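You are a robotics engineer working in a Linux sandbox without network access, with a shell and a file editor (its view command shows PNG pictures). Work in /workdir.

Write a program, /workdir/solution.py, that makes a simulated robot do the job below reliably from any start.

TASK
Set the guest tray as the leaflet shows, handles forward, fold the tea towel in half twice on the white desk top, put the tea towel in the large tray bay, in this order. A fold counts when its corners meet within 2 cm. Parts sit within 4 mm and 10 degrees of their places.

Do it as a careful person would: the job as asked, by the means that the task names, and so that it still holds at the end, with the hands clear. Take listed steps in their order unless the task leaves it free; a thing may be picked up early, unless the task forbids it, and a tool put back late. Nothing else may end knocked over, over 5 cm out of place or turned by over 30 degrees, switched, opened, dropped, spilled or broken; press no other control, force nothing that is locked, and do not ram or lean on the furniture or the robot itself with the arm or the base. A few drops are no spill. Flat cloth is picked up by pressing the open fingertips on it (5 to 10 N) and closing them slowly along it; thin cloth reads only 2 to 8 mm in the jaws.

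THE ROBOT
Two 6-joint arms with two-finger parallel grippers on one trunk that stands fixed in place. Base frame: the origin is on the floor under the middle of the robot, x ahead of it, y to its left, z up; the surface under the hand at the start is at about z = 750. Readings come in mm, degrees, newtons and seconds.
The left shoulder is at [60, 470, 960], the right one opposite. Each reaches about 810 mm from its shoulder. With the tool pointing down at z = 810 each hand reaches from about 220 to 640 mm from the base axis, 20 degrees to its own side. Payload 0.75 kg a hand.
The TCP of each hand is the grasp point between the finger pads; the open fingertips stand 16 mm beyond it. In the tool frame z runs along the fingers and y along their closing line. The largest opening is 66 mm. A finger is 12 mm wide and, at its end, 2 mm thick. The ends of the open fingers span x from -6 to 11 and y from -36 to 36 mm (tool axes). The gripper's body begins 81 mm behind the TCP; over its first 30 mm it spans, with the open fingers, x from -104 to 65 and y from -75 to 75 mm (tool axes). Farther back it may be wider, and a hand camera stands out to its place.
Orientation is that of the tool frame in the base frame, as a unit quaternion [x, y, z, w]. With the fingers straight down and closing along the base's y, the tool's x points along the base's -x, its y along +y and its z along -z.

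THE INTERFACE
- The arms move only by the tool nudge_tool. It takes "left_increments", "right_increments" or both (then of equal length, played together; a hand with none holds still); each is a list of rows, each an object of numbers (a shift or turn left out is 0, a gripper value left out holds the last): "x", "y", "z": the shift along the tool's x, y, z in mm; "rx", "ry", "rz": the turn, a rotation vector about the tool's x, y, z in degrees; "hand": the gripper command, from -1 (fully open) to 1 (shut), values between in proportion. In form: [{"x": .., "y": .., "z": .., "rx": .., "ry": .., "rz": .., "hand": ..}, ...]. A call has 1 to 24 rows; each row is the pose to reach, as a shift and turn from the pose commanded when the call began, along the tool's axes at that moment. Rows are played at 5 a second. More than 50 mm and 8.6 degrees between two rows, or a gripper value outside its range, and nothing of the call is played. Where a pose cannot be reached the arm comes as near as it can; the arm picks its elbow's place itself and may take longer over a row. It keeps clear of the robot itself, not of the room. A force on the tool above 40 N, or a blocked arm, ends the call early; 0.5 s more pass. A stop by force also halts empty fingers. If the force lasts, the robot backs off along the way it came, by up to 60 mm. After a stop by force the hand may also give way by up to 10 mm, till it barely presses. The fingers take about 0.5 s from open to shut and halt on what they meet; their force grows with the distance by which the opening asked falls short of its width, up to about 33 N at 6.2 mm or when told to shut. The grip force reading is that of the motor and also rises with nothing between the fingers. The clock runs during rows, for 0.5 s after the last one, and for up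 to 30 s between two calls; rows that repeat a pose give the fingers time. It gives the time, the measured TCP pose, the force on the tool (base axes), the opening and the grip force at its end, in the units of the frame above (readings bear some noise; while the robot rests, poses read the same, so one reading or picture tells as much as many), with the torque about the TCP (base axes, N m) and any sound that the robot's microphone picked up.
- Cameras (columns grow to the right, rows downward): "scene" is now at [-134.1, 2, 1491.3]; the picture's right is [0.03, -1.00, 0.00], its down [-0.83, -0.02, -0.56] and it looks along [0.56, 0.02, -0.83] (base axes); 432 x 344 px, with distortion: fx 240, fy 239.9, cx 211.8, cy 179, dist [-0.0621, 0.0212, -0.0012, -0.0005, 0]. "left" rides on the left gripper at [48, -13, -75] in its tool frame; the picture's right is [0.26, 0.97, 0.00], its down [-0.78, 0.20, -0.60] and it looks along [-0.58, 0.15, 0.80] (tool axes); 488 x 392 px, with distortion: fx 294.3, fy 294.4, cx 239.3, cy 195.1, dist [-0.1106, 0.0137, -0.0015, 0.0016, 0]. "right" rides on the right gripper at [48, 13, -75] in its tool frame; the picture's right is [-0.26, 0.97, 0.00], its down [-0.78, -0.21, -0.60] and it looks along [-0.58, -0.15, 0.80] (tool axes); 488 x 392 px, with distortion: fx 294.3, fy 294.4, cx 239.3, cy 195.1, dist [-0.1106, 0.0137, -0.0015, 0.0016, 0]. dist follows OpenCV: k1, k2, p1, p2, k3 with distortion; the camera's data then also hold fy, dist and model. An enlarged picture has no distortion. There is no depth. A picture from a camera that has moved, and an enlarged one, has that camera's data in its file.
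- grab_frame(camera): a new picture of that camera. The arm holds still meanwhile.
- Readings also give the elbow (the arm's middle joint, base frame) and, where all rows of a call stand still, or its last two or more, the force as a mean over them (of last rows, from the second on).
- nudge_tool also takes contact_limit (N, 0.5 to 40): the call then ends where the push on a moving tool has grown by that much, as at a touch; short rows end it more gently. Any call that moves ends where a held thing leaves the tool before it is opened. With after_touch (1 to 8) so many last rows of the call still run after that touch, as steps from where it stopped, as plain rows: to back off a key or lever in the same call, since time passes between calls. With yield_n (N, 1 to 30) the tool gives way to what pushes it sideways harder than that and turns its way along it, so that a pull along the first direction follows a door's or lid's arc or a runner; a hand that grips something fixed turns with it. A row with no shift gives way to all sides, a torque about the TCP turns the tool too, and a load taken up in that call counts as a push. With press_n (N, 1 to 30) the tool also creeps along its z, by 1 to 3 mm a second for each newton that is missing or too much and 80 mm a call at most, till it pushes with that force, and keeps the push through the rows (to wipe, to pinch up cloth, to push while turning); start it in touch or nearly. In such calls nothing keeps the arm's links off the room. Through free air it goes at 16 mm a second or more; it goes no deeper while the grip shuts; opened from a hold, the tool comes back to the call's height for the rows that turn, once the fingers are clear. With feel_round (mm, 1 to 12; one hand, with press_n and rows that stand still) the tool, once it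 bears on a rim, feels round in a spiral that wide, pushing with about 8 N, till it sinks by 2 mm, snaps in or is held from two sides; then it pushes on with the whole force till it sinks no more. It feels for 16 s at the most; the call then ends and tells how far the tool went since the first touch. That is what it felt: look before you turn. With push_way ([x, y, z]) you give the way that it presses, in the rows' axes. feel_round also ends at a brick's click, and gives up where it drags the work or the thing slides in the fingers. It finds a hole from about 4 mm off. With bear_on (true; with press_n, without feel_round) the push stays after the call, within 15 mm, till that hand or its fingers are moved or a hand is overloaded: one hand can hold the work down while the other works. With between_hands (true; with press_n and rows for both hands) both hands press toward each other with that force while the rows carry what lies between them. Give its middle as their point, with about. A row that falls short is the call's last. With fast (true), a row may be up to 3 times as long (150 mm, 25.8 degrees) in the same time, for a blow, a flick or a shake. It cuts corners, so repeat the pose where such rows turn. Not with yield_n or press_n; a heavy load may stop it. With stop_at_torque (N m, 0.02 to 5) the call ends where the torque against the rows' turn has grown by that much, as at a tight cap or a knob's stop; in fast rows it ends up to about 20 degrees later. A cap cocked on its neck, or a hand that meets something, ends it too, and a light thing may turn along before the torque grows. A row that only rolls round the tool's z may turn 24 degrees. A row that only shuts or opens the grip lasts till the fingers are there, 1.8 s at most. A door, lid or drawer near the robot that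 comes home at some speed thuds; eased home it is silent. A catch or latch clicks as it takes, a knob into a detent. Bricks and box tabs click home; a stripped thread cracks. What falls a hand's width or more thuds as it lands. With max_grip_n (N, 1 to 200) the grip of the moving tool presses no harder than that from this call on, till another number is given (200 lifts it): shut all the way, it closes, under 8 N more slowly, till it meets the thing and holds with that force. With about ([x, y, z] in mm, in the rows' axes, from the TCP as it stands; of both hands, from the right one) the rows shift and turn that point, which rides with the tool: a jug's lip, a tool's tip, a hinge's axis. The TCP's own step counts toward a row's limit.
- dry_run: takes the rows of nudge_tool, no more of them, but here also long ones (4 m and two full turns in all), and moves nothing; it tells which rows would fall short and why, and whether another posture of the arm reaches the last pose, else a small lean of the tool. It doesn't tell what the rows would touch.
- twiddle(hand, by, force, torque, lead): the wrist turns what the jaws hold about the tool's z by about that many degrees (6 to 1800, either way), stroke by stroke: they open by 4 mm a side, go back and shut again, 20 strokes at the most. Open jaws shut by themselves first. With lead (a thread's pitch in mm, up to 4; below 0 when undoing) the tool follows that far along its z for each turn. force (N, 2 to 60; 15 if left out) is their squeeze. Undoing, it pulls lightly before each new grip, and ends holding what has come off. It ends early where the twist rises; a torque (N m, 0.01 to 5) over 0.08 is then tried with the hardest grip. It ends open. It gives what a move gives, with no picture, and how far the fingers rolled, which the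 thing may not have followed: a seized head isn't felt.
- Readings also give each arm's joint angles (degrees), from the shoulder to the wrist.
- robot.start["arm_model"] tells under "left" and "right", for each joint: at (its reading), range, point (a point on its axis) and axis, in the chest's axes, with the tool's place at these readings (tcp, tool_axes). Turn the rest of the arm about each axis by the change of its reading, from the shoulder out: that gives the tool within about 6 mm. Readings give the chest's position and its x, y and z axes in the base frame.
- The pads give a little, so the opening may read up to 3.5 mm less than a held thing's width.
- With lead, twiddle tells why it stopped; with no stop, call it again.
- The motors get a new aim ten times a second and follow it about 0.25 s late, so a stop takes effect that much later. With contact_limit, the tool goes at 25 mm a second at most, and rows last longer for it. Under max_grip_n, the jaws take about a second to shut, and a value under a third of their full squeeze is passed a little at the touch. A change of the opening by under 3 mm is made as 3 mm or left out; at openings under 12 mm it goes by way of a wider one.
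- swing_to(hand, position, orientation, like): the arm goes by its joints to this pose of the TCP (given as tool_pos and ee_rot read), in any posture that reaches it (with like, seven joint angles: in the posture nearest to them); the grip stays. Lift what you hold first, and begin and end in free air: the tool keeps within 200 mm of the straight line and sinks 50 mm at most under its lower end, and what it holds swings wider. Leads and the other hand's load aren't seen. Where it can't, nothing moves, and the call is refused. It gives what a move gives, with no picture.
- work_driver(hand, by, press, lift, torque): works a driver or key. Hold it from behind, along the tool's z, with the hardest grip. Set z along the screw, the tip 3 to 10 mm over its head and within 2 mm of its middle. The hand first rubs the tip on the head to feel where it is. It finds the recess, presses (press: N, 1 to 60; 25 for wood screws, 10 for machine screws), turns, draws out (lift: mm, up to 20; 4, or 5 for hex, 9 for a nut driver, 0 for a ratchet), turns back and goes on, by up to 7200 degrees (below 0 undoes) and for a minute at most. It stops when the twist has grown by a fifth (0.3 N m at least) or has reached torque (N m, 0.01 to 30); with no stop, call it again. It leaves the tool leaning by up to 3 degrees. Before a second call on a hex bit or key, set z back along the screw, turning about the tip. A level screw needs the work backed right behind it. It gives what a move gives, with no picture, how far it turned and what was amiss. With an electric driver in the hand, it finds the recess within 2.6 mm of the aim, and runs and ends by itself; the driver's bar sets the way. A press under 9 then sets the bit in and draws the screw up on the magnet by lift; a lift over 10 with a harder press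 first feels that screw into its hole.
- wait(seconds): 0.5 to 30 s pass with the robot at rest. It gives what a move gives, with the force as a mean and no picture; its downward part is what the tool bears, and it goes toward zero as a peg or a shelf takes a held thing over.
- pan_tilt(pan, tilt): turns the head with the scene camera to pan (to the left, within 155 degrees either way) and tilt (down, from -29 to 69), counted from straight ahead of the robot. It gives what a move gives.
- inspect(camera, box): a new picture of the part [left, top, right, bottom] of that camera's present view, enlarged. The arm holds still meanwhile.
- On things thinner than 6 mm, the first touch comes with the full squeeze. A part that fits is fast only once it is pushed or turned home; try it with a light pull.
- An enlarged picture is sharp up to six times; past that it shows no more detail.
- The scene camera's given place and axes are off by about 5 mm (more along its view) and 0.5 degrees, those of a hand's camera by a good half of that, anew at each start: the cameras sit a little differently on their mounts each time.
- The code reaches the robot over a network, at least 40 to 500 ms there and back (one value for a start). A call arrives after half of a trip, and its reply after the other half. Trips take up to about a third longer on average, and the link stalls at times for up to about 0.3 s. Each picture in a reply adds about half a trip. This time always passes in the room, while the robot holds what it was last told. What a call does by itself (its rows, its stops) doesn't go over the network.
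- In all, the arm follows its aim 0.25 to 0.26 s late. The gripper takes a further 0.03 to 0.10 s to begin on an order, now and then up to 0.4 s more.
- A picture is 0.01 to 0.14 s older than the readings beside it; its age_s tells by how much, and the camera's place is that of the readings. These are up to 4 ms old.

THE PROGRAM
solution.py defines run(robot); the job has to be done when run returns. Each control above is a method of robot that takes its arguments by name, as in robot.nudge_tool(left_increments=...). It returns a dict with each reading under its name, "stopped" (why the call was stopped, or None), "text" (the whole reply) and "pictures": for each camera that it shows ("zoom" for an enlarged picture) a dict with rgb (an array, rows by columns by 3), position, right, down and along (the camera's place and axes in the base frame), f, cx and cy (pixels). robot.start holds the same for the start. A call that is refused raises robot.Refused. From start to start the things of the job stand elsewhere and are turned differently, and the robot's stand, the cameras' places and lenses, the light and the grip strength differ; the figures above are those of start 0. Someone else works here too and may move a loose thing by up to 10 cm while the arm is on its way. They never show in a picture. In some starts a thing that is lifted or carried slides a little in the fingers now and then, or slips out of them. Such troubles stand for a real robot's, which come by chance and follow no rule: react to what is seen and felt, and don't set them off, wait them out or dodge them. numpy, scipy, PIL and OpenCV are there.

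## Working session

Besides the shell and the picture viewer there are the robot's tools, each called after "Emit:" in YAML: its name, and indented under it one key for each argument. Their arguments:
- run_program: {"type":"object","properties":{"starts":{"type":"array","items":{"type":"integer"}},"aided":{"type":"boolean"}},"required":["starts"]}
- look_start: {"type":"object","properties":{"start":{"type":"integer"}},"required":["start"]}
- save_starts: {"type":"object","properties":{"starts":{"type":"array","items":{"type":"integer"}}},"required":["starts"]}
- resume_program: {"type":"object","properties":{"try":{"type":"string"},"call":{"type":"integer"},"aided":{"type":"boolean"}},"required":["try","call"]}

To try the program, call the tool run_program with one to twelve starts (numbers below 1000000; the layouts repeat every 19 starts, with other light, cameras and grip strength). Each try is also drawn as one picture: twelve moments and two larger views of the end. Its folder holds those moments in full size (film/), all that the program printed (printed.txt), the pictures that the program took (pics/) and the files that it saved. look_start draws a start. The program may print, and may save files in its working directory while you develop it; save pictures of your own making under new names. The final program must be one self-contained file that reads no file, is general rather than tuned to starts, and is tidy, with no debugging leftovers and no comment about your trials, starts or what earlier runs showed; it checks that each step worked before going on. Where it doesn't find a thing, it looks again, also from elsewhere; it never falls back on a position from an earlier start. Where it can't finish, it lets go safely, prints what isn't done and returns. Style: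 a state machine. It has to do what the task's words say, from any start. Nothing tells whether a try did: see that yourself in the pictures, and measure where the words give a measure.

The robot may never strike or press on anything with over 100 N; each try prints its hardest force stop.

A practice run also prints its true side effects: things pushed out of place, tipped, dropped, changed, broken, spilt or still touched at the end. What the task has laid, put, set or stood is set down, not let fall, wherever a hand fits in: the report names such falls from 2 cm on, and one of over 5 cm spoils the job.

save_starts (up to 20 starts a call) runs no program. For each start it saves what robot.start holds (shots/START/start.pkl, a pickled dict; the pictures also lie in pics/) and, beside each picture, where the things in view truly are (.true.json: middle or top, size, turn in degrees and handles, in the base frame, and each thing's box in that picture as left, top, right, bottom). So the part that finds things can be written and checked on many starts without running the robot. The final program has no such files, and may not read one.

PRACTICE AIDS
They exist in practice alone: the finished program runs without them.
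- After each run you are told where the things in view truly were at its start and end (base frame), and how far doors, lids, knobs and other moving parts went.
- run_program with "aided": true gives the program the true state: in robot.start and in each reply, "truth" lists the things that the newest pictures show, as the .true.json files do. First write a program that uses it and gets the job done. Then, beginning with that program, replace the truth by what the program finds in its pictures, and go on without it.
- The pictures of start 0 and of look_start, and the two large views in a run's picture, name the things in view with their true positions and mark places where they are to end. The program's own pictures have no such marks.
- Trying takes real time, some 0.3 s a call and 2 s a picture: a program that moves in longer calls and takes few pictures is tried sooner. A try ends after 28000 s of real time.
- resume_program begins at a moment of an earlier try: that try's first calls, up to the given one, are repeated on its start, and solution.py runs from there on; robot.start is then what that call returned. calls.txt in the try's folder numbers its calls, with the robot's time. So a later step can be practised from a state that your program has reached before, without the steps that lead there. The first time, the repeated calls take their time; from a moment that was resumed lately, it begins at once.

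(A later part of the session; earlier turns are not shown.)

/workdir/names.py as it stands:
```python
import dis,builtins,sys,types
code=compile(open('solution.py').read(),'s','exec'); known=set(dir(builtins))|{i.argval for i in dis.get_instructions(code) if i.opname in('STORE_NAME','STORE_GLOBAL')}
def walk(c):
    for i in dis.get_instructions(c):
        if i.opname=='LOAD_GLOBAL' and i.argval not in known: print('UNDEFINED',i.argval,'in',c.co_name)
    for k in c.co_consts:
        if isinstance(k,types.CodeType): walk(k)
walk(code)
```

```bash
cd /workdir && cat src/c_cell.py; cat mk.sh; cat dev1.py; cat mock.py
```

```text
# --------------------------------------------------------------- work cell

TRAY_FLOOR = DESK + 5
RINGS_TO_BAY = 171.0
SEARCH_LOW, SEARCH_HIGH = np.array([180.0, -620.0]), np.array([800.0, 660.0])
SHEET_HALF_WIDTH, SHEET_LENGTH, SHEET_SLOPE = 210.0, 300.0, np.array([0.49, 0.0, 0.872])


def box_corners(low, high, top=DESK + 70):
    return np.array([(x, y, z) for x in (low[0], high[0]) for y in (low[1], high[1]) for z in (DESK, top)])


def gripper_points(opening=66.0):
    """Points on the outside of the fingers and of the gripper's body, in the tool frame."""
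    points = []
    for back in (0, 8, 16, 26, 36, 50, 65, 80, 97):
        points += [(x, side * (opening / 2 + y), 16 - back) for side in (1, -1) for y in (0, 2.5 + .41 * back)
                   for x in np.linspace(max(-3 - .35 * back, -28), min(8.5 + .22 * back, 24), 3)]
    for x, y, z in (((-30, 30), 75, (-81, -115)), ((-104, -50), 27, (-84, -140)), ((36, 66), 30, (-66, -100)),
                    ((-40, 50), 38, (-115, -200))):
        points += [(a, b, c) for a in np.linspace(*x, 4) for b in np.linspace(-y, y, 2 + y // 10) for c in z]
    return np.array(points, float)


GRIPPER = gripper_points()


class Cell:
    """The two arms, the cameras, and what is known of the desk."""

    def __init__(self, robot):
        self.robot, self.world = robot, World()
        self.arms = {side: Arm(robot, side, lambda side=side: self.world.x[self.world.arm[side]]) for side in SIDES}
        self.overview = Picture("scene", robot.start["pictures"]["scene"])
        self.leaflet = None

    def photo(self, arm):
        picture = Picture(arm.side, self.robot.grab_frame(camera=arm.side)["pictures"][arm.side], arm)
        self.world.aim(picture)
        return picture

    def zoom(self, points):
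        """An enlarged scene picture that takes in these points."""
        self.world.aim(self.overview)
        pixels = np.clip(self.overview.pixels(points), 0, np.array(self.overview.light.shape[::-1]) - 1)
        box = [int(value) for value in np.r_[pixels.min(0), np.ceil(pixels.max(0))]]
        picture = Picture("scene", self.robot.inspect(camera="scene", box=box)["pictures"]["zoom"])
        self.world.aim(picture)
        return picture

    def park(self, arm):
        """Take an arm up and aside, out of the scene camera's view."""
        outward = np.sign(SHOULDER[arm.side][1])
        self.travel(arm, tool_pose(np.array([300, 540 * outward, DESK + 260]), 10 * outward, 0))

    def clearance(self, points, but=()):
        """Least gap between the points (..., n, 3) and the desk, the leaflet and the standing things."""
        world = self.world
        gaps = [points[..., 2] - TRAY_FLOOR]
        for thing in world.holders + world.cups:
            if thing.found and thing not in but:
                offset = points - world.top(thing)
                gaps.append(np.maximum(np.linalg.norm(offset[..., :2], axis=-1) - thing.top_radius, offset[..., 2]))
                if thing.kind == "holder":
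                    gaps.append(self.handle_gap(points, thing))
        if self.leaflet is not None:
            x, y, z = np.moveaxis(apply(inverse(self.leaflet), points), -1, 0)
            ahead = z * SHEET_SLOPE[0] - x * SHEET_SLOPE[2]
            gaps.append(np.max([ahead, abs(y) - SHEET_HALF_WIDTH, z - SHEET_LENGTH * SHEET_SLOPE[2]], 0) - 5)
        return np.min(gaps, 0).min(-1)

    def handle_gap(self, points, holder):
        offset = points - self.world.top(holder) - 41 * heading(holder.handle())
        return np.maximum(np.linalg.norm(offset[..., :2], axis=-1) - 9, offset[..., 2])

    def travel(self, arm, goal, body=GRIPPER, but=()):
        """Move through free air to a pose, by the first of some routes that is clear."""
        start, end = arm.q, arm.solve(goal)
        if end is None:
            raise Trouble(f"a pose is beyond the reach of the {arm.side} arm")

        def gap(q):
            return self.clearance(apply(arm.tool(q), body), but)

        def lifted(q, height, back):
            tool = raised(arm.tool(q), height)
            tool[:2, 3] -= back * heading(q[0])[:2]
            return arm.solve(tool) if arm.margin(tool) > -8 else q

        wanted, rated = min(12, gap(start) - 2, gap(end) - 2), []
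        for height, back in ((0, 0), (0, 50), (40, 0), (40, 60), (40, 130), (100, 30), (100, 130)):
            route = [start, lifted(start, height, back), lifted(end, height, back), end] if height + back else [start, end]
            least = min(gap(q) for a, b in zip(route, route[1:])
                        for q in np.linspace(a, b, 3 + int(abs(b - a).max() / 3)))
            rated.append((least, route))
            if least >= wanted:
                break
        arm.swing(max(rated, key=lambda pair: pair[0])[1])

    def find_rings(self):
        """Find the tray by its four rings."""
        world, low, high = self.world, np.array([330.0, -260.0]), np.array([660.0, 320.0])
        for _ in range(2):
            picture = self.zoom(box_corners(low, high, DESK + 20))
            feet = [world.foot(ring) for ring in world.rings if world.spot(picture, ring, low, high, TRAY_FLOOR, .1)]
            if len(feet) < 2:
                low, high = SEARCH_LOW, SEARCH_HIGH
                continue
            low, high = np.min(feet, 0)[:2] - 110, np.max(feet, 0)[:2] + 110
        if len(world.learn(picture, world.rings)[0]) < 4:
            raise Trouble("the tray's rings were not found")

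    def tray(self):
        """Pose of the tray: at the middle of the row of rings, x pointing away from the large bay."""
        feet = np.array([self.world.foot(ring) for ring in self.world.rings])
        row = np.linalg.svd(feet - feet.mean(0))[2][0]
        return pose(feet.mean(0), turn([0, 0, bearing(row * np.sign(row[1])) - 90]))

    def find_leaflet(self):
        """Find the leaning sheet behind the tray by its outline: it is warmer in tone than the room."""
        middle = self.tray()[:3, 3] * [1, 1, 0] + [90, -70, DESK]
        picture = self.zoom(np.vstack([box_corners(middle - [60, 300, 0], middle + [0, 300, 0]), middle + [200, 0, 280]]))
        warmth = (picture.rgb[..., 0] - picture.rgb[..., 2]) / picture.light

        def outline(grow):
            corners = [side * (SHEET_HALF_WIDTH + grow) * heading(90) + up * SHEET_SLOPE for side, up in
                       ((1, -grow), (-1, -grow), (-1, SHEET_LENGTH + grow), (1, SHEET_LENGTH + grow))]
            return np.linspace(corners, np.roll(corners, 1, 0), 14)[1:-1].reshape(-1, 3)

        places, rated = middle + np.mgrid[-60:61:3, -120:121:3, 0:1].reshape(3, -1).T, []
        for yaw in range(-9, 10, 2):
            inside, outside = (sample(warmth, picture.pixels(places[:, None] + outline(grow) @ turn([0, 0, yaw]).T))
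                               for grow in (-4, 4))
            scores = np.tanh((inside - outside) / .06).mean(1)
            rated.append((scores.max(), pose(places[np.argmax(scores)], turn([0, 0, yaw]))))
        score, self.leaflet = max(rated, key=lambda pair: pair[0])
        self.last_score = score
        if score < 0.25:
            raise Trouble("the leaflet was not found")

    def find_things(self, things):
        """Find holders and cups afresh, first beside the tray and then anywhere on the desk."""
        world, beside = self.world, self.tray()[1, 3] - 130
        for thing in things:
            thing.found = False
        for low, high in (((180, -600), (790, beside)), ((180, -640), (520, beside + 40)), ((450, -640), (800, beside + 40)),
                          ((180, beside - 40), (640, beside + 320)), ((180, beside + 240), (800, 660))):
            lost = [thing for thing in things if not thing.found]
            if not lost:
                break
            picture = self.zoom(box_corners(low, high))
            spotted = [thing for thing in lost if world.spot(picture, thing, low, high, DESK + 3, 3)]
            for thing in world.learn(picture, spotted + world.rings)[1]:
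                thing.found = thing.kind == "ring"

    def calibrate(self, arm):
        """Show the rings to a hand's camera from several sides, to learn the errors of its arm."""
        world, tray, side = self.world, self.tray(), np.sign(SHOULDER[arm.side][1])
        views = [(25, 0, 18, (-50, 0, 185)), (45, -85, 8, (-70, 0, 130)), (50, -40, 30, (-20, 0, 125)),
                 (70, 25, 0, (-60, 0, 150)), (30, -15, 5, (-200, 0, 190))]
        if arm.side == "left":
            views += [(60, -55, 25, (-190, 0, 300)), (60, -100, 25, (-170, 0, 290))]
        confirmed = 0
        for along, yaw, lean, at in views:
            goal = tool_pose(apply(tray, (0, along * side, 0)), yaw * side, lean, at)
            for _ in range(20):
                if arm.margin(goal) < 12 or self.clearance(apply(goal, GRIPPER)) < 25:
                    goal[:3, 3] += 6 * unit(SHOULDER[arm.side] - goal[:3, 3])
            self.travel(arm, goal)
            picture = self.photo(arm)
            if not confirmed:
                world.seat_camera(picture)
            seen, _ = world.learn(picture, None if confirmed else world.rings, doubt=(64, 24, 12)[min(confirmed, 2)])
            confirmed += len(seen) >= 2
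        if confirmed < 3:
            raise Trouble(f"the {arm.side} hand's camera did not find the rings")
cd /workdir; cat src/[a-z]_*.py dev1.py "$@" > solution.py; python3 names.py; date

import pickle, time
LOG = []
class Rec:
    def __init__(s, robot): s.r = robot; s.start = robot.start; s.Refused = robot.Refused; LOG.append(('start', {}, robot.start)); s.truth = robot.start.get('truth'); s.clock=0
    def __getattr__(s, n):
        def f(**k):
            r = getattr(s.r, n)(**k); LOG.append((n, k, r))
            if r.get('truth'): s.truth = r['truth']
            s.clock=r.get('clock',s.clock)
            return r
        return f
np.set_printoptions(linewidth=200, suppress=True, precision=1)
DBG=open('dbg.txt','w')
def dbg(*a): print(*a,file=DBG,flush=True)
_learn=World.learn
def learn(self,picture,*a,**k):
    self.reset(self.jitter,0,JITTER_SPREAD); c0=self.frames(picture,self.x)[0]; r=_learn(self,picture,*a,**k)
    d=np.eye(4) if c0 is None else inverse(c0)@self.frames(picture,self.x)[0]
    dbg('   learn',len(LOG)-1,picture.name,len(r[0]),'missed',[str(m) for m in r[1]],'jump',d[:3,3],turn_vector(d),'jit',np.round(abs(self.x[self.jitter]/JITTER_SPREAD).max(),1)); return r
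World.learn=learn
def run(robot):
    t = time.time()
    try: main(Rec(robot))
    finally:
        pickle.dump(LOG, open('log.pkl', 'wb')); print('real', round(time.time() - t), 'cpu', round(time.process_time()))
import sys,os,pickle,runpy,numpy as np,traceback
from scipy.spatial.transform import Rotation as Ro
LOGF=os.environ.get('LOGF','/workdir/runs/011_start20/log.pkl'); LOG=pickle.load(open(LOGF,'rb'))
class Refused(Exception): pass
class Mock:
    Refused=Refused
    def __init__(s):
        s.start=LOG[0][2]; s.state={k:v for k,v in s.start.items() if k!='pictures'}; s.n=0
    def nudge_tool(s,**k):
        s.n+=1
        for side in('left','right'):
            rows=k.get(side+'_increments')
            if not rows: continue
            assert len(rows)<=24
            p,R=np.array(s.state[side+'_tool_pos']),Ro.from_quat(s.state[side+'_ee_rot']); lp,lr=np.zeros(3),Ro.identity(); m=3 if k.get('fast') else 1
            for r in rows:
                d=np.array([r.get(a,0) for a in 'xyz']); q=Ro.from_rotvec(np.radians([r.get(a,0) for a in('rx','ry','rz')]))
                if np.linalg.norm(d-lp)>50*m or np.degrees((lr.inv()*q).magnitude())>8.6*m: raise Refused(f'row too far {d-lp} {np.degrees((lr.inv()*q).as_rotvec())}')
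                lp,lr=d,q; s.state['clock']+=.2
                if 'hand' in r: s.state[side+'_opening']=max(2.1,33*(1-r['hand']))
            s.state[side+'_tool_pos']=(p+R.apply(lp)).tolist(); s.state[side+'_ee_rot']=(R*lr).as_quat().tolist()
        s.state['clock']+=.7
        return dict(s.state,stopped=None,pictures={})
    def inspect(s,**k): return [r for n,_,r in LOG if n=='inspect'][-1]
    def grab_frame(s,camera): return dict(pictures={camera:s.start['pictures'][camera]})
    def wait(s,seconds): return dict(s.state,stopped=None,pictures={})
for n in sys.argv[1:]:
    d=f'/tmp/mock/start{n}'; os.makedirs(d,exist_ok=True); os.chdir(d); os.environ['MOCK']='1'; m=Mock()
    try: runpy.run_path('/workdir/solution.py')['run'](m); print(n,'ok',m.n,round(m.state['clock']))
    except Exception: print(n,traceback.format_exc(limit=-3))
```

```bash
cd /workdir && cat cl2.py cl4.py cl5.py cl6.py e15.py
```

```text
import os
from scipy.interpolate import PchipInterpolator
NUMBER=int(os.getcwd().split('start')[-1]) if 'start' in os.getcwd() else 0
FLAT=np.array([1,1,0.]); OFFSET=np.zeros(3); TIPS=np.array([2.7,0,16])
def towel(robot,tag=''):
    for t in robot.truth:
        if t['name']=='tea towel':
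            c=np.array(t['own_corners'],float); dbg('  towel',tag,len(LOG)-1,c.astype(int).tolist(),t['lies_open'],t['top_z'],'near',(c[1]-c[0]),'far',(c[2]-c[3])); return c
def snap(C,tag='',box=((220,100),(780,630),760)):
    C.pic=C.zoom(box_corners(*box)); return towel(C.robot,tag)+OFFSET
def away(C,tag='',**k):
    L=C.arms['left']; C.park(L); return snap(C,tag,**k)
def tips_pose(L,p,yaw,tilt=np.zeros(3),toward=None,elbow=34):
    toward=bearing(p-SHOULDER['left']) if toward is None else toward
    for l in range(0,60):
        R=turn(-l*heading(toward+90))@turn(np.cross(tilt,UP))@turn([0,0,yaw])@turn([0,180,0]); T=pose(p-R@TIPS,R)
        low=min((R@(x,y,0))[2] for x in(-4.5,4.8) for y in(-1,1)); T=raised(T,-low)
        q=L.solve(T)
        if q is not None and q[2]>elbow and q[1]<65.5:
            if L.margin(T)<0: raise Trouble(f'limit {q}')
            return T
    raise Trouble('reach')
def tips(L): return apply(L.tool(),TIPS)
def yaw_of(L): return bearing(L.tool()[:3,1])-90
def pushway(L):
    t=L.tool(); J=np.array([apply(L.tool(L.q+.1*s),(0,0,16))-apply(t,(0,0,16)) for s in np.eye(6)])/.1
    give=J.T@(np.array([.15,.15,.125,.5,.5,.5])*J[:,2]); return (t[:3,:3].T@-unit(give)).tolist()
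def flat_pose(L,g,yaw): return tips_pose(L,g,yaw,toward=yaw if abs(wrap(yaw-bearing(g-SHOULDER['left'])))<90 else yaw+180)
def pinch(C,g,yaw,w=24,N=7,z=DESK+1):
    L=C.arms['left']; g=np.array([g[0],g[1],z]); T=flat_pose(L,g,yaw)
    C.travel(L,raised(T,35)); L.jaws(w,w); L.line(raised(T,8)); L.line(raised(T,1.5),6); L.settle(apply(T,TIPS)+UP*1.5,TIPS,1.5,1)
    L.jaws(*[w]*8,press_n=N,push_way=pushway(L))
    L.jaws(*np.linspace(w,0,int(w/4)+1),0,0,press_n=N,push_way=pushway(L)); dbg('    closed',len(LOG)-1,'g',g,'yaw',round(yaw),'off',tips(L)-g,'open',L.opening); C.photo(L); L.last_way*=0
    return L.opening>.6
def carry(L,poses,speed=14):
    poses=[L.tool()]+list(poses); R0=poses[0][:3,:3]
    v=np.array([np.r_[apply(T,TIPS),turn_vector(T[:3,:3]@R0.T)] for T in poses]); d=np.r_[0,np.cumsum(np.linalg.norm(np.diff(v,axis=0),axis=1)+.01)]; f=PchipInterpolator(d/d[-1],v)
    def at(t): x=f(t); R=turn(x[3:])@R0; return pose(x[:3]-R@TIPS,R)
    r=L.follow(at,speed); dbg('    led',tips(L),r and r[:60],'open',L.opening); return r
def arch(L,t,H,yaw1,tilt=np.zeros(3)):
    g,yaw0=tips(L),yaw_of(L); yaw1=yaw0+wrap(yaw1-yaw0)
    return [tips_pose(L,g+(t-g)*s+UP*H*h,yaw0+(yaw1-yaw0)*s,tilt*s) for s,h in ((.25,.57),(.5,1),(.75,.6),(1,0))]
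def setup(robot):
    C=Cell(robot); L,R=C.arms['left'],C.arms['right']; W=C.world
    C.park(L); C.park(R)
    if not os.environ.get('MOCK'): C.find_rings(); C.find_leaflet(); C.calibrate(L); C.park(L)
    return C
def wedge(C,near,reach=25):
    pts,rgb,sh=C.pic.plan(752,near-reach-60,near+reach+60,1.5); f=np.log((rgb[...,1]+3)/(rgb[...,2]+3)); lo=np.percentile(f[sh],15)
    f=np.clip((f-lo-.075)/.03,-1,1)*sh; sq=square_of_shifts(54,1.5).reshape(73,73,2)[...,::-1]; best=(-1,)
    for b in range(0,360,4):
        a1,a2=sq@heading(b-45)[:2],sq@heading(b+45)[:2]; m=np.minimum(a1,a2); k=np.clip(m/1.5,-1,1)*(abs(m)<9)*(np.maximum(a1,a2)<45); k=np.where(k>0,k/k[k>0].sum(),k/-k[k<0].sum())/2
        r=cv2.filter2D(f.astype(np.float32),-1,k)*(np.linalg.norm((pts-near)[...,:2],axis=-1)<reach)
        if r.max()>best[0]: best=r.max(),pts.reshape(-1,3)[r.argmax()],b
    C.score=best[0]; return best[1:]
def begin(robot):
    C=setup(robot); c=snap(C,'begin'); OFFSET[:]=np.median([wedge(C,p)[0]-p for p in c if p[0]>270],0)*FLAT; dbg('offset',OFFSET); return C,c+OFFSET
def axes(c): return unit((c[2]+c[3]-c[0]-c[1])*FLAT),unit((c[0]+c[3]-c[1]-c[2])*FLAT)
def hand_yaw(closing,like): return like+(closing-90-like+90)%180-90

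BOX=((220,100),(780,630),850)

def lift(L,h):
    T=raised(L.tool(),h); carry(L,[T if L.margin(T)>8 else tips_pose(L,tips(L)+UP*h,yaw_of(L))],10)
def mid_fold(C,c,H,beyond,shift):
    L=C.arms['left']; u,v=axes(c); pinch(C,(c[1]+c[2])/2+8*v,bearing(u),24); c=snap(C); along=(tips(L)-(c[1]+c[2])/2)@u
    carry(L,arch(L,(c[0]+c[3])/2*FLAT+beyond*v+(shift+along)*u+UP*(DESK+8),H,bearing(u))); comb(C,v,11); return away(C,'MID')
def comb(C,out,z,far=30,w=12,tilt=np.zeros(3)):
    L=C.arms['left']; C.photo(L); L.jaws(w,w); p=tips(L)*FLAT
    carry(L,[tips_pose(L,p+s*far*out+UP*(DESK+z+h),yaw_of(L),tilt) for s,h in ((.4,0),(1,3))],6); lift(L,30); C.photo(L)
def iron(C,p,yaw):
    L=C.arms['left']; L.jaws(0,0); T=tips_pose(L,p*FLAT+UP*(DESK+4),yaw); carry(L,[tips_pose(L,p*FLAT+UP*(DESK+40),yaw)]); carry(L,[T],6); L.jaws(*[0]*10,press_n=4,push_way=pushway(L)); C.photo(L); L.last_way*=0; lift(L,35); C.photo(L)
def flap(C,c,far,hl,edge,pitch,z,ironed,FH=110,short=8):
    L=C.arms['left']; i,j=(2,3) if far>0 else (1,0); w=hl+2
    for attempt in range(3):
        p,b=wedge(C,c[i]); dbg('   wedge',p-c[i],b,C.score); u=unit((c[3]-c[0])*FLAT); out=heading(bearing(u)+90-40*far*(1-edge)); yaw0=hand_yaw(b-45*far*edge,-30*far)
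        C.travel(L,raised(flat_pose(L,p+10*heading(b)+22*heading(yaw0+180),yaw0),55)); L.jaws(40,40); C.pic=C.photo(L); p2,b2=wedge(C,p,12); dbg('   hand',p2-c[i],b2,C.score)
        if C.score>.7: p,b=p2,b2
        way=b-45*far*edge; yaw0=hand_yaw(way,yaw0)
        if pinch(C,p+(hl-w/2)*heading(way)+edge*10*heading(way+90*far),yaw0,w):
            c=snap(C); t=c[j]*FLAT-short*out-edge*10*far*u+UP*(DESK+z); tilt=pitch*np.cross(u,UP)
            if not carry(L,arch(L,t,FH,hand_yaw(bearing(out),yaw0),tilt)): break
        L.jaws(w,w); lift(L,30); c=away(C,'MISS'); hl+=2; w+=2
    snap(C); comb(C,out,11,tilt=tilt); c=away(C,'FLAP')
    if ironed: iron(C,c[i]-4*out,hand_yaw(bearing(out),yaw0)); c=away(C,'FLAP')
    return c
def second(C,c,w2,pitch,shallow,offset=3):
    L=C.arms['left']; u=unit((c[3]-c[0])*FLAT); v=np.cross(UP,u); yaw=bearing(u)-90; g=(c[0]+c[3])/2*FLAT-74*v+offset*u
    pinch(C,g,yaw,w2,z=DESK+3); snap(C); carry(L,[tips_pose(L,g+UP*(DESK+110),yaw),tips_pose(L,g+UP*(DESK+240),yaw)],10); snap(C,'hang',BOX)
    tray=C.tray() if C.leaflet is not None else pose((530,30,755)); way=-tray[:3,1]; end=apply(tray,(-RINGS_TO_BAY+10,180,0))*FLAT; yaw=bearing(way)+90; length=216-w2/2
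    P=lambda s,h,l:tips_pose(L,end-s*way+UP*(DESK+9+h),yaw,-way*pitch*l)
    carry(L,[P(length+shallow,length+25,.3)],10); snap(C,'turned',BOX)
    carry(L,[P(length+shallow-25,length+2,.3),P(length-45,length-42,.5)],10); snap(C,'touched',BOX); carry(L,[P(length/2,length/2-8,.8),P(35,22,1),P(0,0,1)],10); snap(C,'laid',BOX); C.photo(L)
    grip=tips(L); L.jaws(10,20,20); L.line(L.tool()@pose((0,0,-45)),8); C.photo(L); return away(C,'SECOND'),grip,way,yaw,tray
def to_bay(C,grip,way,yaw,tray,inset,w,H):
    L=C.arms['left']; box=((220,-150),(620,460),800); pinch(C,grip-inset*way,yaw,w,z=DESK+6); g=tips(L)*FLAT; snap(C,'held',box)
    end=apply(tray,(-RINGS_TO_BAY,-90,0))*FLAT; P=lambda p,h:tips_pose(L,p+UP*(DESK+h),yaw,toward=bearing(way))
    carry(L,[P(g+8*way,28),P(g+40*way,H),P((g+end)/2,H)],8); snap(C,'half',box); carry(L,[P(end-50*way,H-5),P(end,17)],8); snap(C,'in',box)
    L.jaws(10,20,20); L.line(L.tool()@pose((0,0,-45)),8); C.photo(L); return away(C,'BAY',box=box)
if os.environ.get('MOCK'):
    STATE=[np.array([[315,513,752],[301,219,751],[718,202,754],[727,500,752.]])]
    def towel(robot,tag=''):
        c=STATE[0]
        if tag=='MID': c[1],c[2]=(420,320,751),(560,310,751)
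        if tag=='FLAP': i=2 if c[2,1]<400 else 1; c[i]=c[3 if i==2 else 0]
        return c.copy()
    def wedge(C,p,r=0): C.score=1; return p,56 if p[0]>480 else 100
def flap3(C,c,far,H,aim_uv,z=20,hl=22,d=0):
    L=C.arms['left']; i,j=(2,3) if far>0 else (1,0); w=hl+2; u=unit((c[3]-c[0])*FLAT); v=np.cross(UP,u)
    for attempt in range(3):
        p,b=wedge(C,c[i]); dbg('   wedge',p-c[i],b,C.score); turned=45*far*(d>0); way=b-turned; yaw0=hand_yaw(way,-30*far)
        C.travel(L,raised(flat_pose(L,p+10*heading(b)+22*heading(yaw0+180),yaw0),55)); L.jaws(40,40); C.pic=C.photo(L); p2,b2=wedge(C,p,12); dbg('   hand',p2-c[i],b2,C.score)
        if C.score>.7: p,b=p2,b2
        way=b-turned; yaw0=hand_yaw(way,yaw0); out=v if d else heading(bearing(v)-40*far); yaw1=yaw0+wrap(bearing(out)-way)
        if pinch(C,p+(hl-w/2)*heading(way)+d*heading(way+90*far),yaw0,w):
            aim=lambda c:c[j]*FLAT+aim_uv[0]*far*u+aim_uv[1]*v+UP*(DESK+z)
            c=snap(C); path=arch(L,aim(c),H,yaw1)
            if not carry(L,path[:2]):
                c2=snap(C,'apex'); path[2][:3,3]+=(c2[j]-c[j])*FLAT*.5
                if not carry(L,[path[2],tips_pose(L,aim(c2),yaw1)]): break
        L.jaws(w,w); lift(L,30); c=away(C,'MISS'); hl+=2; w+=2
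    snap(C,'down'); comb(C,out,11); return away(C,'FLAP')
def strip_axes(c): u=unit((c[3]-c[0]+c[2]-c[1])*FLAT); return u,np.cross(UP,u)
def direct2(C,c,d,w,pitch,z,high,cz,cw=16):
    L=C.arms['left']; u,v=strip_axes(c); p=(c[0]+c[1])/2*FLAT; p=p+min((c[0]-p)@u,(c[1]-p)@u)*u; yaw=bearing(u)-90
    for attempt in range(2):
        pinch(C,p+(w/2-2)*u-d*v,yaw,w,z=DESK+3); g=tips(L)*FLAT; snap(C)
        if L.opening>.6 and not carry(L,[tips_pose(L,g+UP*(DESK+60)+8*u,yaw),tips_pose(L,g+UP*(DESK+high)+25*u,yaw)],10): break
        L.jaws(w,w); lift(L,30); c=away(C,'MISS'); w+=8
    c=snap(C,'hang',BOX); short=w-6
    def aim(c):
        F=(c[2]+c[3])/2*FLAT; a=unit(F-tips(L)*FLAT-d*v) if np.linalg.norm(F-tips(L)*FLAT)>170 else aim.a; aim.a=a
        return F-d*np.cross(UP,a)-short*a+UP*(DESK+z),a
    aim.a=u; t,a=aim(c); yaw=bearing(a)-90; g=tips(L); P=lambda p,s:tips_pose(L,p,yaw,-a*pitch*s)
    carry(L,[P(g+(t-g)*.55+UP*12,.6)],10); c=snap(C,'half',BOX); t,a=aim(c); carry(L,[P(t,1)],10); snap(C,'down',BOX)
    comb(C,a,cz,far=short+25,w=cw,tilt=-a*pitch); return away(C,'SECOND')
def pinch2(C,g,yaw,w,tilt,N=7,z=DESK+3):
    L=C.arms['left']; g=np.array([g[0],g[1],z]); T=tips_pose(L,g,yaw,tilt,toward=yaw if abs(wrap(yaw-bearing(g-SHOULDER['left'])))<90 else yaw+180)
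    C.travel(L,raised(T,35)); L.jaws(w,w); L.line(raised(T,8)); L.line(raised(T,1.5),6); L.settle(apply(T,TIPS)+UP*1.5,TIPS,1.5,1)
    L.jaws(*[w]*8,press_n=N,push_way=pushway(L)); dbg('    pressed',tips(L)-g,'roll',np.degrees(L.tool()[2,1]),'wanted',np.degrees(T[2,1]))
    L.jaws(*np.linspace(w,0,int(w/4)+1),0,0,press_n=N,push_way=pushway(L)); dbg('    closed',len(LOG)-1,'g',g,'yaw',round(yaw),'off',tips(L)-g,'open',L.opening); C.photo(L); L.last_way*=0
    return L.opening>.6
def roll_over(C,aim,n,R,H,delta,yaw1,b_apex,c):
    L=C.arms['left']; g=tips(L); yaw0=yaw_of(L); yaw1=yaw0+wrap(yaw1-yaw0)
    def path(t):
        K=t*FLAT+UP*DESK-R*n; b0=(g-K)@n; e=(g-K)*FLAT-b0*n; r=R+delta
        return [tips_pose(L,K+b*n+h*UP+s*e,yaw1+(yaw0-yaw1)*s) for b,h,s in ((b0+.5*(b_apex-b0),.57*H+4,.75),(b_apex,H+6,.5),(r*.574,r*.819+4,.28),(r*.883,r*.47+4,.1),(R,t[2]-DESK,0))]
    if carry(L,path(aim(c))[:2]): return False
    if carry(L,path(aim(snap(C,'apex')))[2:]): return False
    snap(C,'down'); return True
def mid2(C,c,H,delta,shift):
    L=C.arms['left']; u,v=axes(c); pinch(C,(c[1]+c[2])/2+8*v,bearing(u),24); c=snap(C); along=(tips(L)-(c[1]+c[2])/2)@u
    roll_over(C,lambda c:(c[0]+c[3])/2*FLAT-20*v+(shift+along)*u+UP*(DESK+8),v,128,H,delta,bearing(u),0,c); comb(C,v,11); return away(C,'MID')
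def flap4(C,c,far,H,delta,aim_uv,z=20,hl=22):
    L=C.arms['left']; i,j=(2,3) if far>0 else (1,0); w=hl+2; u=unit((c[3]-c[0])*FLAT); v=np.cross(UP,u)
    for attempt in range(3):
        p,b=wedge(C,c[i]); dbg('   wedge',p-c[i],b,C.score); yaw0=hand_yaw(b,-30*far)
        C.travel(L,raised(flat_pose(L,p+10*heading(b)+22*heading(yaw0+180),yaw0),55)); L.jaws(40,40); C.pic=C.photo(L); p2,b2=wedge(C,p,12); dbg('   hand',p2-c[i],b2,C.score)
        if C.score>.7: p,b=p2,b2
        yaw0=hand_yaw(b,yaw0); out=heading(bearing(v)-40*far); yaw1=yaw0+wrap(bearing(out)-b)
        if pinch(C,p+(hl-w/2)*heading(b),yaw0,w) and roll_over(C,lambda c:c[j]*FLAT+aim_uv[0]*far*u+aim_uv[1]*v+UP*(DESK+z),v,132,H,delta,yaw1,35,snap(C)): break
        L.jaws(w,w); lift(L,30); c=away(C,'MISS'); hl+=2; w+=2
    comb(C,out,11); return away(C,'FLAP')
def direct3(C,c,d,w,outside,roll,pitch,z,K,high=220):
    L=C.arms['left']; u,v=strip_axes(c); p=(c[0]+c[1])/2*FLAT; p=p+min((c[0]-p)@u,(c[1]-p)@u)*u; yaw=bearing(u)-90
    for attempt in range(2):
        pinch2(C,p+(w/2-outside)*u-d*v,yaw,w,roll*u); g=tips(L)*FLAT; snap(C)
        if L.opening>.6 and not carry(L,[tips_pose(L,g+UP*(DESK+60)+8*u,yaw),tips_pose(L,g+UP*(DESK+high)+25*u,yaw)],10): break
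        L.jaws(w,w); lift(L,30); c=away(C,'MISS'); w+=6
    c=snap(C,'hang',BOX); short=w-outside-6
    def aim(c):
        F=(c[2]+c[3])/2*FLAT; a=unit(F-tips(L)*FLAT-d*v) if np.linalg.norm(F-tips(L)*FLAT)>170 else aim.a; aim.a=a
        return F-d*np.cross(UP,a)-short*a+UP*(DESK+z),a
    aim.a=u; t,a=aim(c); yaw=bearing(a)-90; g=tips(L); P=lambda p,s=1:tips_pose(L,p,yaw,-a*pitch*s)
    carry(L,[P(g+(t-g)*.55+UP*12,.6)],10); c=snap(C,'half',BOX); t,a=aim(c); carry(L,[P(t,1)],10); snap(C,'laid',BOX); C.photo(L); t=t*FLAT+UP*DESK
    if K==1: L.jaws(12,12); carry(L,[P(t+8*a+UP*(z+8)),P(t+25*a+UP*(z+16)),P(t+55*a+UP*(z+8))],5)
    if K in(2,3): L.jaws(12,12); carry(L,[P(t+15*a+UP*12),P(t+50*a+UP*12)],5)
    if K==4: L.jaws(6,6); carry(L,[P(t+25*a+UP*(z+10)),P(t+60*a+UP*(z+15))],25)
    if K==5: L.jaws(12,12); carry(L,[P(t+30*a+UP*(z-4)),P(t+55*a+UP*(z-4))],5)
    lift(L,30); C.photo(L); c=away(C,'SECOND')
    if K==3:
        L.jaws(0,0); Q=lambda s,h:tips_pose(L,t+s*a+UP*h,yaw,a*20)
        C.travel(L,Q(-40,50)); carry(L,[Q(-35,13)],8); C.photo(L); carry(L,[Q(-15,11),Q(0,12),Q(15,20),Q(45,26)],5); lift(L,20); C.photo(L); c=away(C,'SECOND')
    return c,a
def drag(C,c,a,w,H):
    L=C.arms['left']; box=((220,-150),(620,620),800); tray=C.tray() if C.leaflet is not None else pose((530,30,755)); way=-tray[:3,1]
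    mid=(c[2]+c[3])/2*FLAT-74*np.cross(UP,a); crease=mid-208*a
    pts=mid-np.outer(np.arange(120,260),a)+UP*(DESK+5); rgb=sample(C.pic.rgb,C.pic.pixels(pts[:,None]+np.outer(np.arange(-30,31,5),np.cross(UP,a)))).mean(1); f=np.log(rgb[:,1]/rgb[:,2])
    if not os.environ.get('MOCK'): k=np.nonzero(f>f[-10:].mean()+.07)[0].max(); crease=pts[k]*FLAT; dbg('   crease at',120+k)
    yaw=bearing(a)-90; pinch2(C,crease+(w/2-3)*a,yaw,w,a*4,z=DESK+7); g=tips(L)*FLAT; snap(C,'held',box)
    end=apply(tray,(-RINGS_TO_BAY,-90,0))*FLAT; rim=apply(tray,(-RINGS_TO_BAY-15,190,0))*FLAT; last=bearing(-way)-90
    P=lambda p,h,s:tips_pose(L,p+UP*(DESK+h),yaw+(last-yaw)*s,toward=bearing(way) if s==1 else None)
    carry(L,[P(g-15*a+5*way,25,.05),P(np.array([rim[0]-15,.7*g[1]+.3*rim[1],0]),30,.45),P(rim,H,.9)],8); snap(C,'rim',box)
    carry(L,[P((rim+end)/2,H,1),P(end-50*way,H-5,1),P(end,17,1)],8); snap(C,'in',box)
    L.jaws(10,20,20); L.line(L.tool()@pose((0,0,-45)),8); C.photo(L); return away(C,'BAY',box=box)
def release(C,out,mode,low,back=25,reach=25,w=50):
    L=C.arms['left']; t=tips(L)*FLAT+UP*DESK; yaw=yaw_of(L); C.photo(L)
    if mode==0: L.jaws(16,32,32); lift(L,35); C.photo(L); return
    if mode==1: L.jaws(16,w,w,w)
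    if mode==2: L.jaws(16,32,32); lift(L,30); L.jaws(0,0); w=0
    def Q(s,h):
        T=tips_pose(L,t+(s+w/2)*out+UP*h,yaw,out*(20 if mode==2 else 8)); side=-np.sign(T[:3,1]@out)
        tip=apply(T,[(x,side*w/2,16) for x in(-1.8,7.5)]); return pose(T[:3,3]+(t+s*out-tip.mean(0))*FLAT+UP*(DESK+h-tip[:,2].min()),T[:3,:3])
    carry(L,[Q(-back,low+22),Q(-back,low+2)] if mode==2 or back>30 else [Q(-back,low+1)],7); C.photo(L)
    carry(L,[Q(-back/2,low),Q(0,low+1),Q(reach*.5,low+8),Q(reach+5,low+16),Q(reach+10,low+45)],6); C.photo(L)
def over(C,aim,H,yaw1,c):
    L=C.arms['left']; path=arch(L,aim(c),H,yaw1)
    if carry(L,path[:2]): return False
    c2=snap(C,'apex'); path[2][:3,3]+=(aim(c2)-aim(c))*.5
    if carry(L,[path[2],tips_pose(L,aim(c2),yaw1)]): return False
    snap(C,'down'); return True
def mid3(C,c,H,beyond,shift,mode):
    L=C.arms['left']; u,v=axes(c); pinch(C,(c[1]+c[2])/2+8*v,bearing(u),24); c=snap(C); along=(tips(L)-(c[1]+c[2])/2)@u
    roll_over(C,lambda c:(c[0]+c[3])/2*FLAT+beyond*v+(shift+along)*u+UP*(DESK+10),v,128,H,-10,bearing(u),0,c); release(C,v,mode,7); return away(C,'MID')
def flap5(C,c,far,H,delta,aim_uv,mode,z=18,hl=22):
    L=C.arms['left']; i,j=(2,3) if far>0 else (1,0); w=hl+2; u=unit((c[3]-c[0])*FLAT); v=np.cross(UP,u)
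    for attempt in range(3):
        p,b=wedge(C,c[i]); dbg('   wedge',p-c[i],b,C.score); yaw0=hand_yaw(b,-30*far)
        C.travel(L,raised(flat_pose(L,p+10*heading(b)+22*heading(yaw0+180),yaw0),55)); L.jaws(40,40); C.pic=C.photo(L); p2,b2=wedge(C,p,12); dbg('   hand',p2-c[i],b2,C.score)
        if C.score>.7: p,b=p2,b2
        yaw0=hand_yaw(b,yaw0); out=heading(bearing(v)-40*far); yaw1=yaw0+wrap(bearing(out)-b)
        if pinch(C,p+(hl-w/2)*heading(b),yaw0,w) and roll_over(C,lambda c:c[j]*FLAT+aim_uv[0]*far*u+aim_uv[1]*v+UP*(DESK+z),v,132,H,delta,yaw1,35,snap(C)): break
        L.jaws(w,w); lift(L,30); c=away(C,'MISS'); hl+=2; w+=2
    release(C,out,mode,7); return away(C,'FLAP')
def direct4(C,c,d,w,outside,z,mode,back,high=220):
    L=C.arms['left']; u,v=strip_axes(c); p=(c[0]+c[1])/2*FLAT; p=p+min((c[0]-p)@u,(c[1]-p)@u)*u; yaw=bearing(u)-90
    for attempt in range(2):
        pinch2(C,p+(w/2-outside)*u-d*v,yaw,w,0*u); g=tips(L)*FLAT; snap(C)
        if L.opening>.6 and not carry(L,[tips_pose(L,g+UP*(DESK+60)+8*u,yaw),tips_pose(L,g+UP*(DESK+high)+25*u,yaw)],10): break
        L.jaws(w,w); lift(L,30); c=away(C,'MISS'); w+=6
    c=snap(C,'hang',BOX); short=w-outside-4
    def aim(c):
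        F=(c[2]+c[3])/2*FLAT; a=unit(F-tips(L)*FLAT-d*v) if np.linalg.norm(F-tips(L)*FLAT)>170 else aim.a; aim.a=a
        return F-d*np.cross(UP,a)-short*a+UP*(DESK+z),a
    aim.a=u; t,a=aim(c); yaw=bearing(a)-90; g=tips(L); P=lambda p:tips_pose(L,p,yaw)
    carry(L,[P(g+(t-g)*.55+UP*12)],10); c=snap(C,'half',BOX); t,a=aim(c); carry(L,[P(t)],10); snap(C,'laid')
    release(C,a,mode,11,back,40,66); return away(C,'SECOND'),a
STARTS=[203,222,241,260,207,226,245,264,208,227,246,265]
def main(robot):
    k=STARTS.index(NUMBER); C,c=begin(robot); L=C.arms['left']
    S=[(44,2,18,1,33),(44,2,18,2,40),(40,0,18,1,45),(48,2,18,2,45),(44,-2,18,1,33),(40,2,18,2,40)][k%6]
    V=[(0,0),(0,1),(1,0),(1,1)][k%4]+[(170,-12,130,-5),(150,-12,130,-5),(150,-5,150,-12)][k//4]
    dbg('VARIANT',*V,'/',*S); c=mid3(C,c,158,-15,-6,V[0])
    c=flap5(C,c,1,*V[2:4],(-10,-12),V[1]); c=flap5(C,c,-1,*V[4:],(-6,-10),V[1])
    c,a=direct4(C,c,72,*S)
if os.environ.get('MOCK'):
    STATE=[np.array([[302,592,752],[281,298,751],[697,271,754],[713,568,752.]])]; N=[0]
    def towel(robot,tag=''):
        c=STATE[0]
        if tag=='MID': c[1],c[2]=(440,400,751),(560,390,751)
        if tag=='FLAP': i=2 if c[2,1]<400 else 1; c[i]=c[3 if i==2 else 0]
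        if tag=='hang': c[2:,0]=590
        return c.copy()
    def wedge(C,p,r=0): C.score=1; return p,(50 if p[0]>480 else 112)
```

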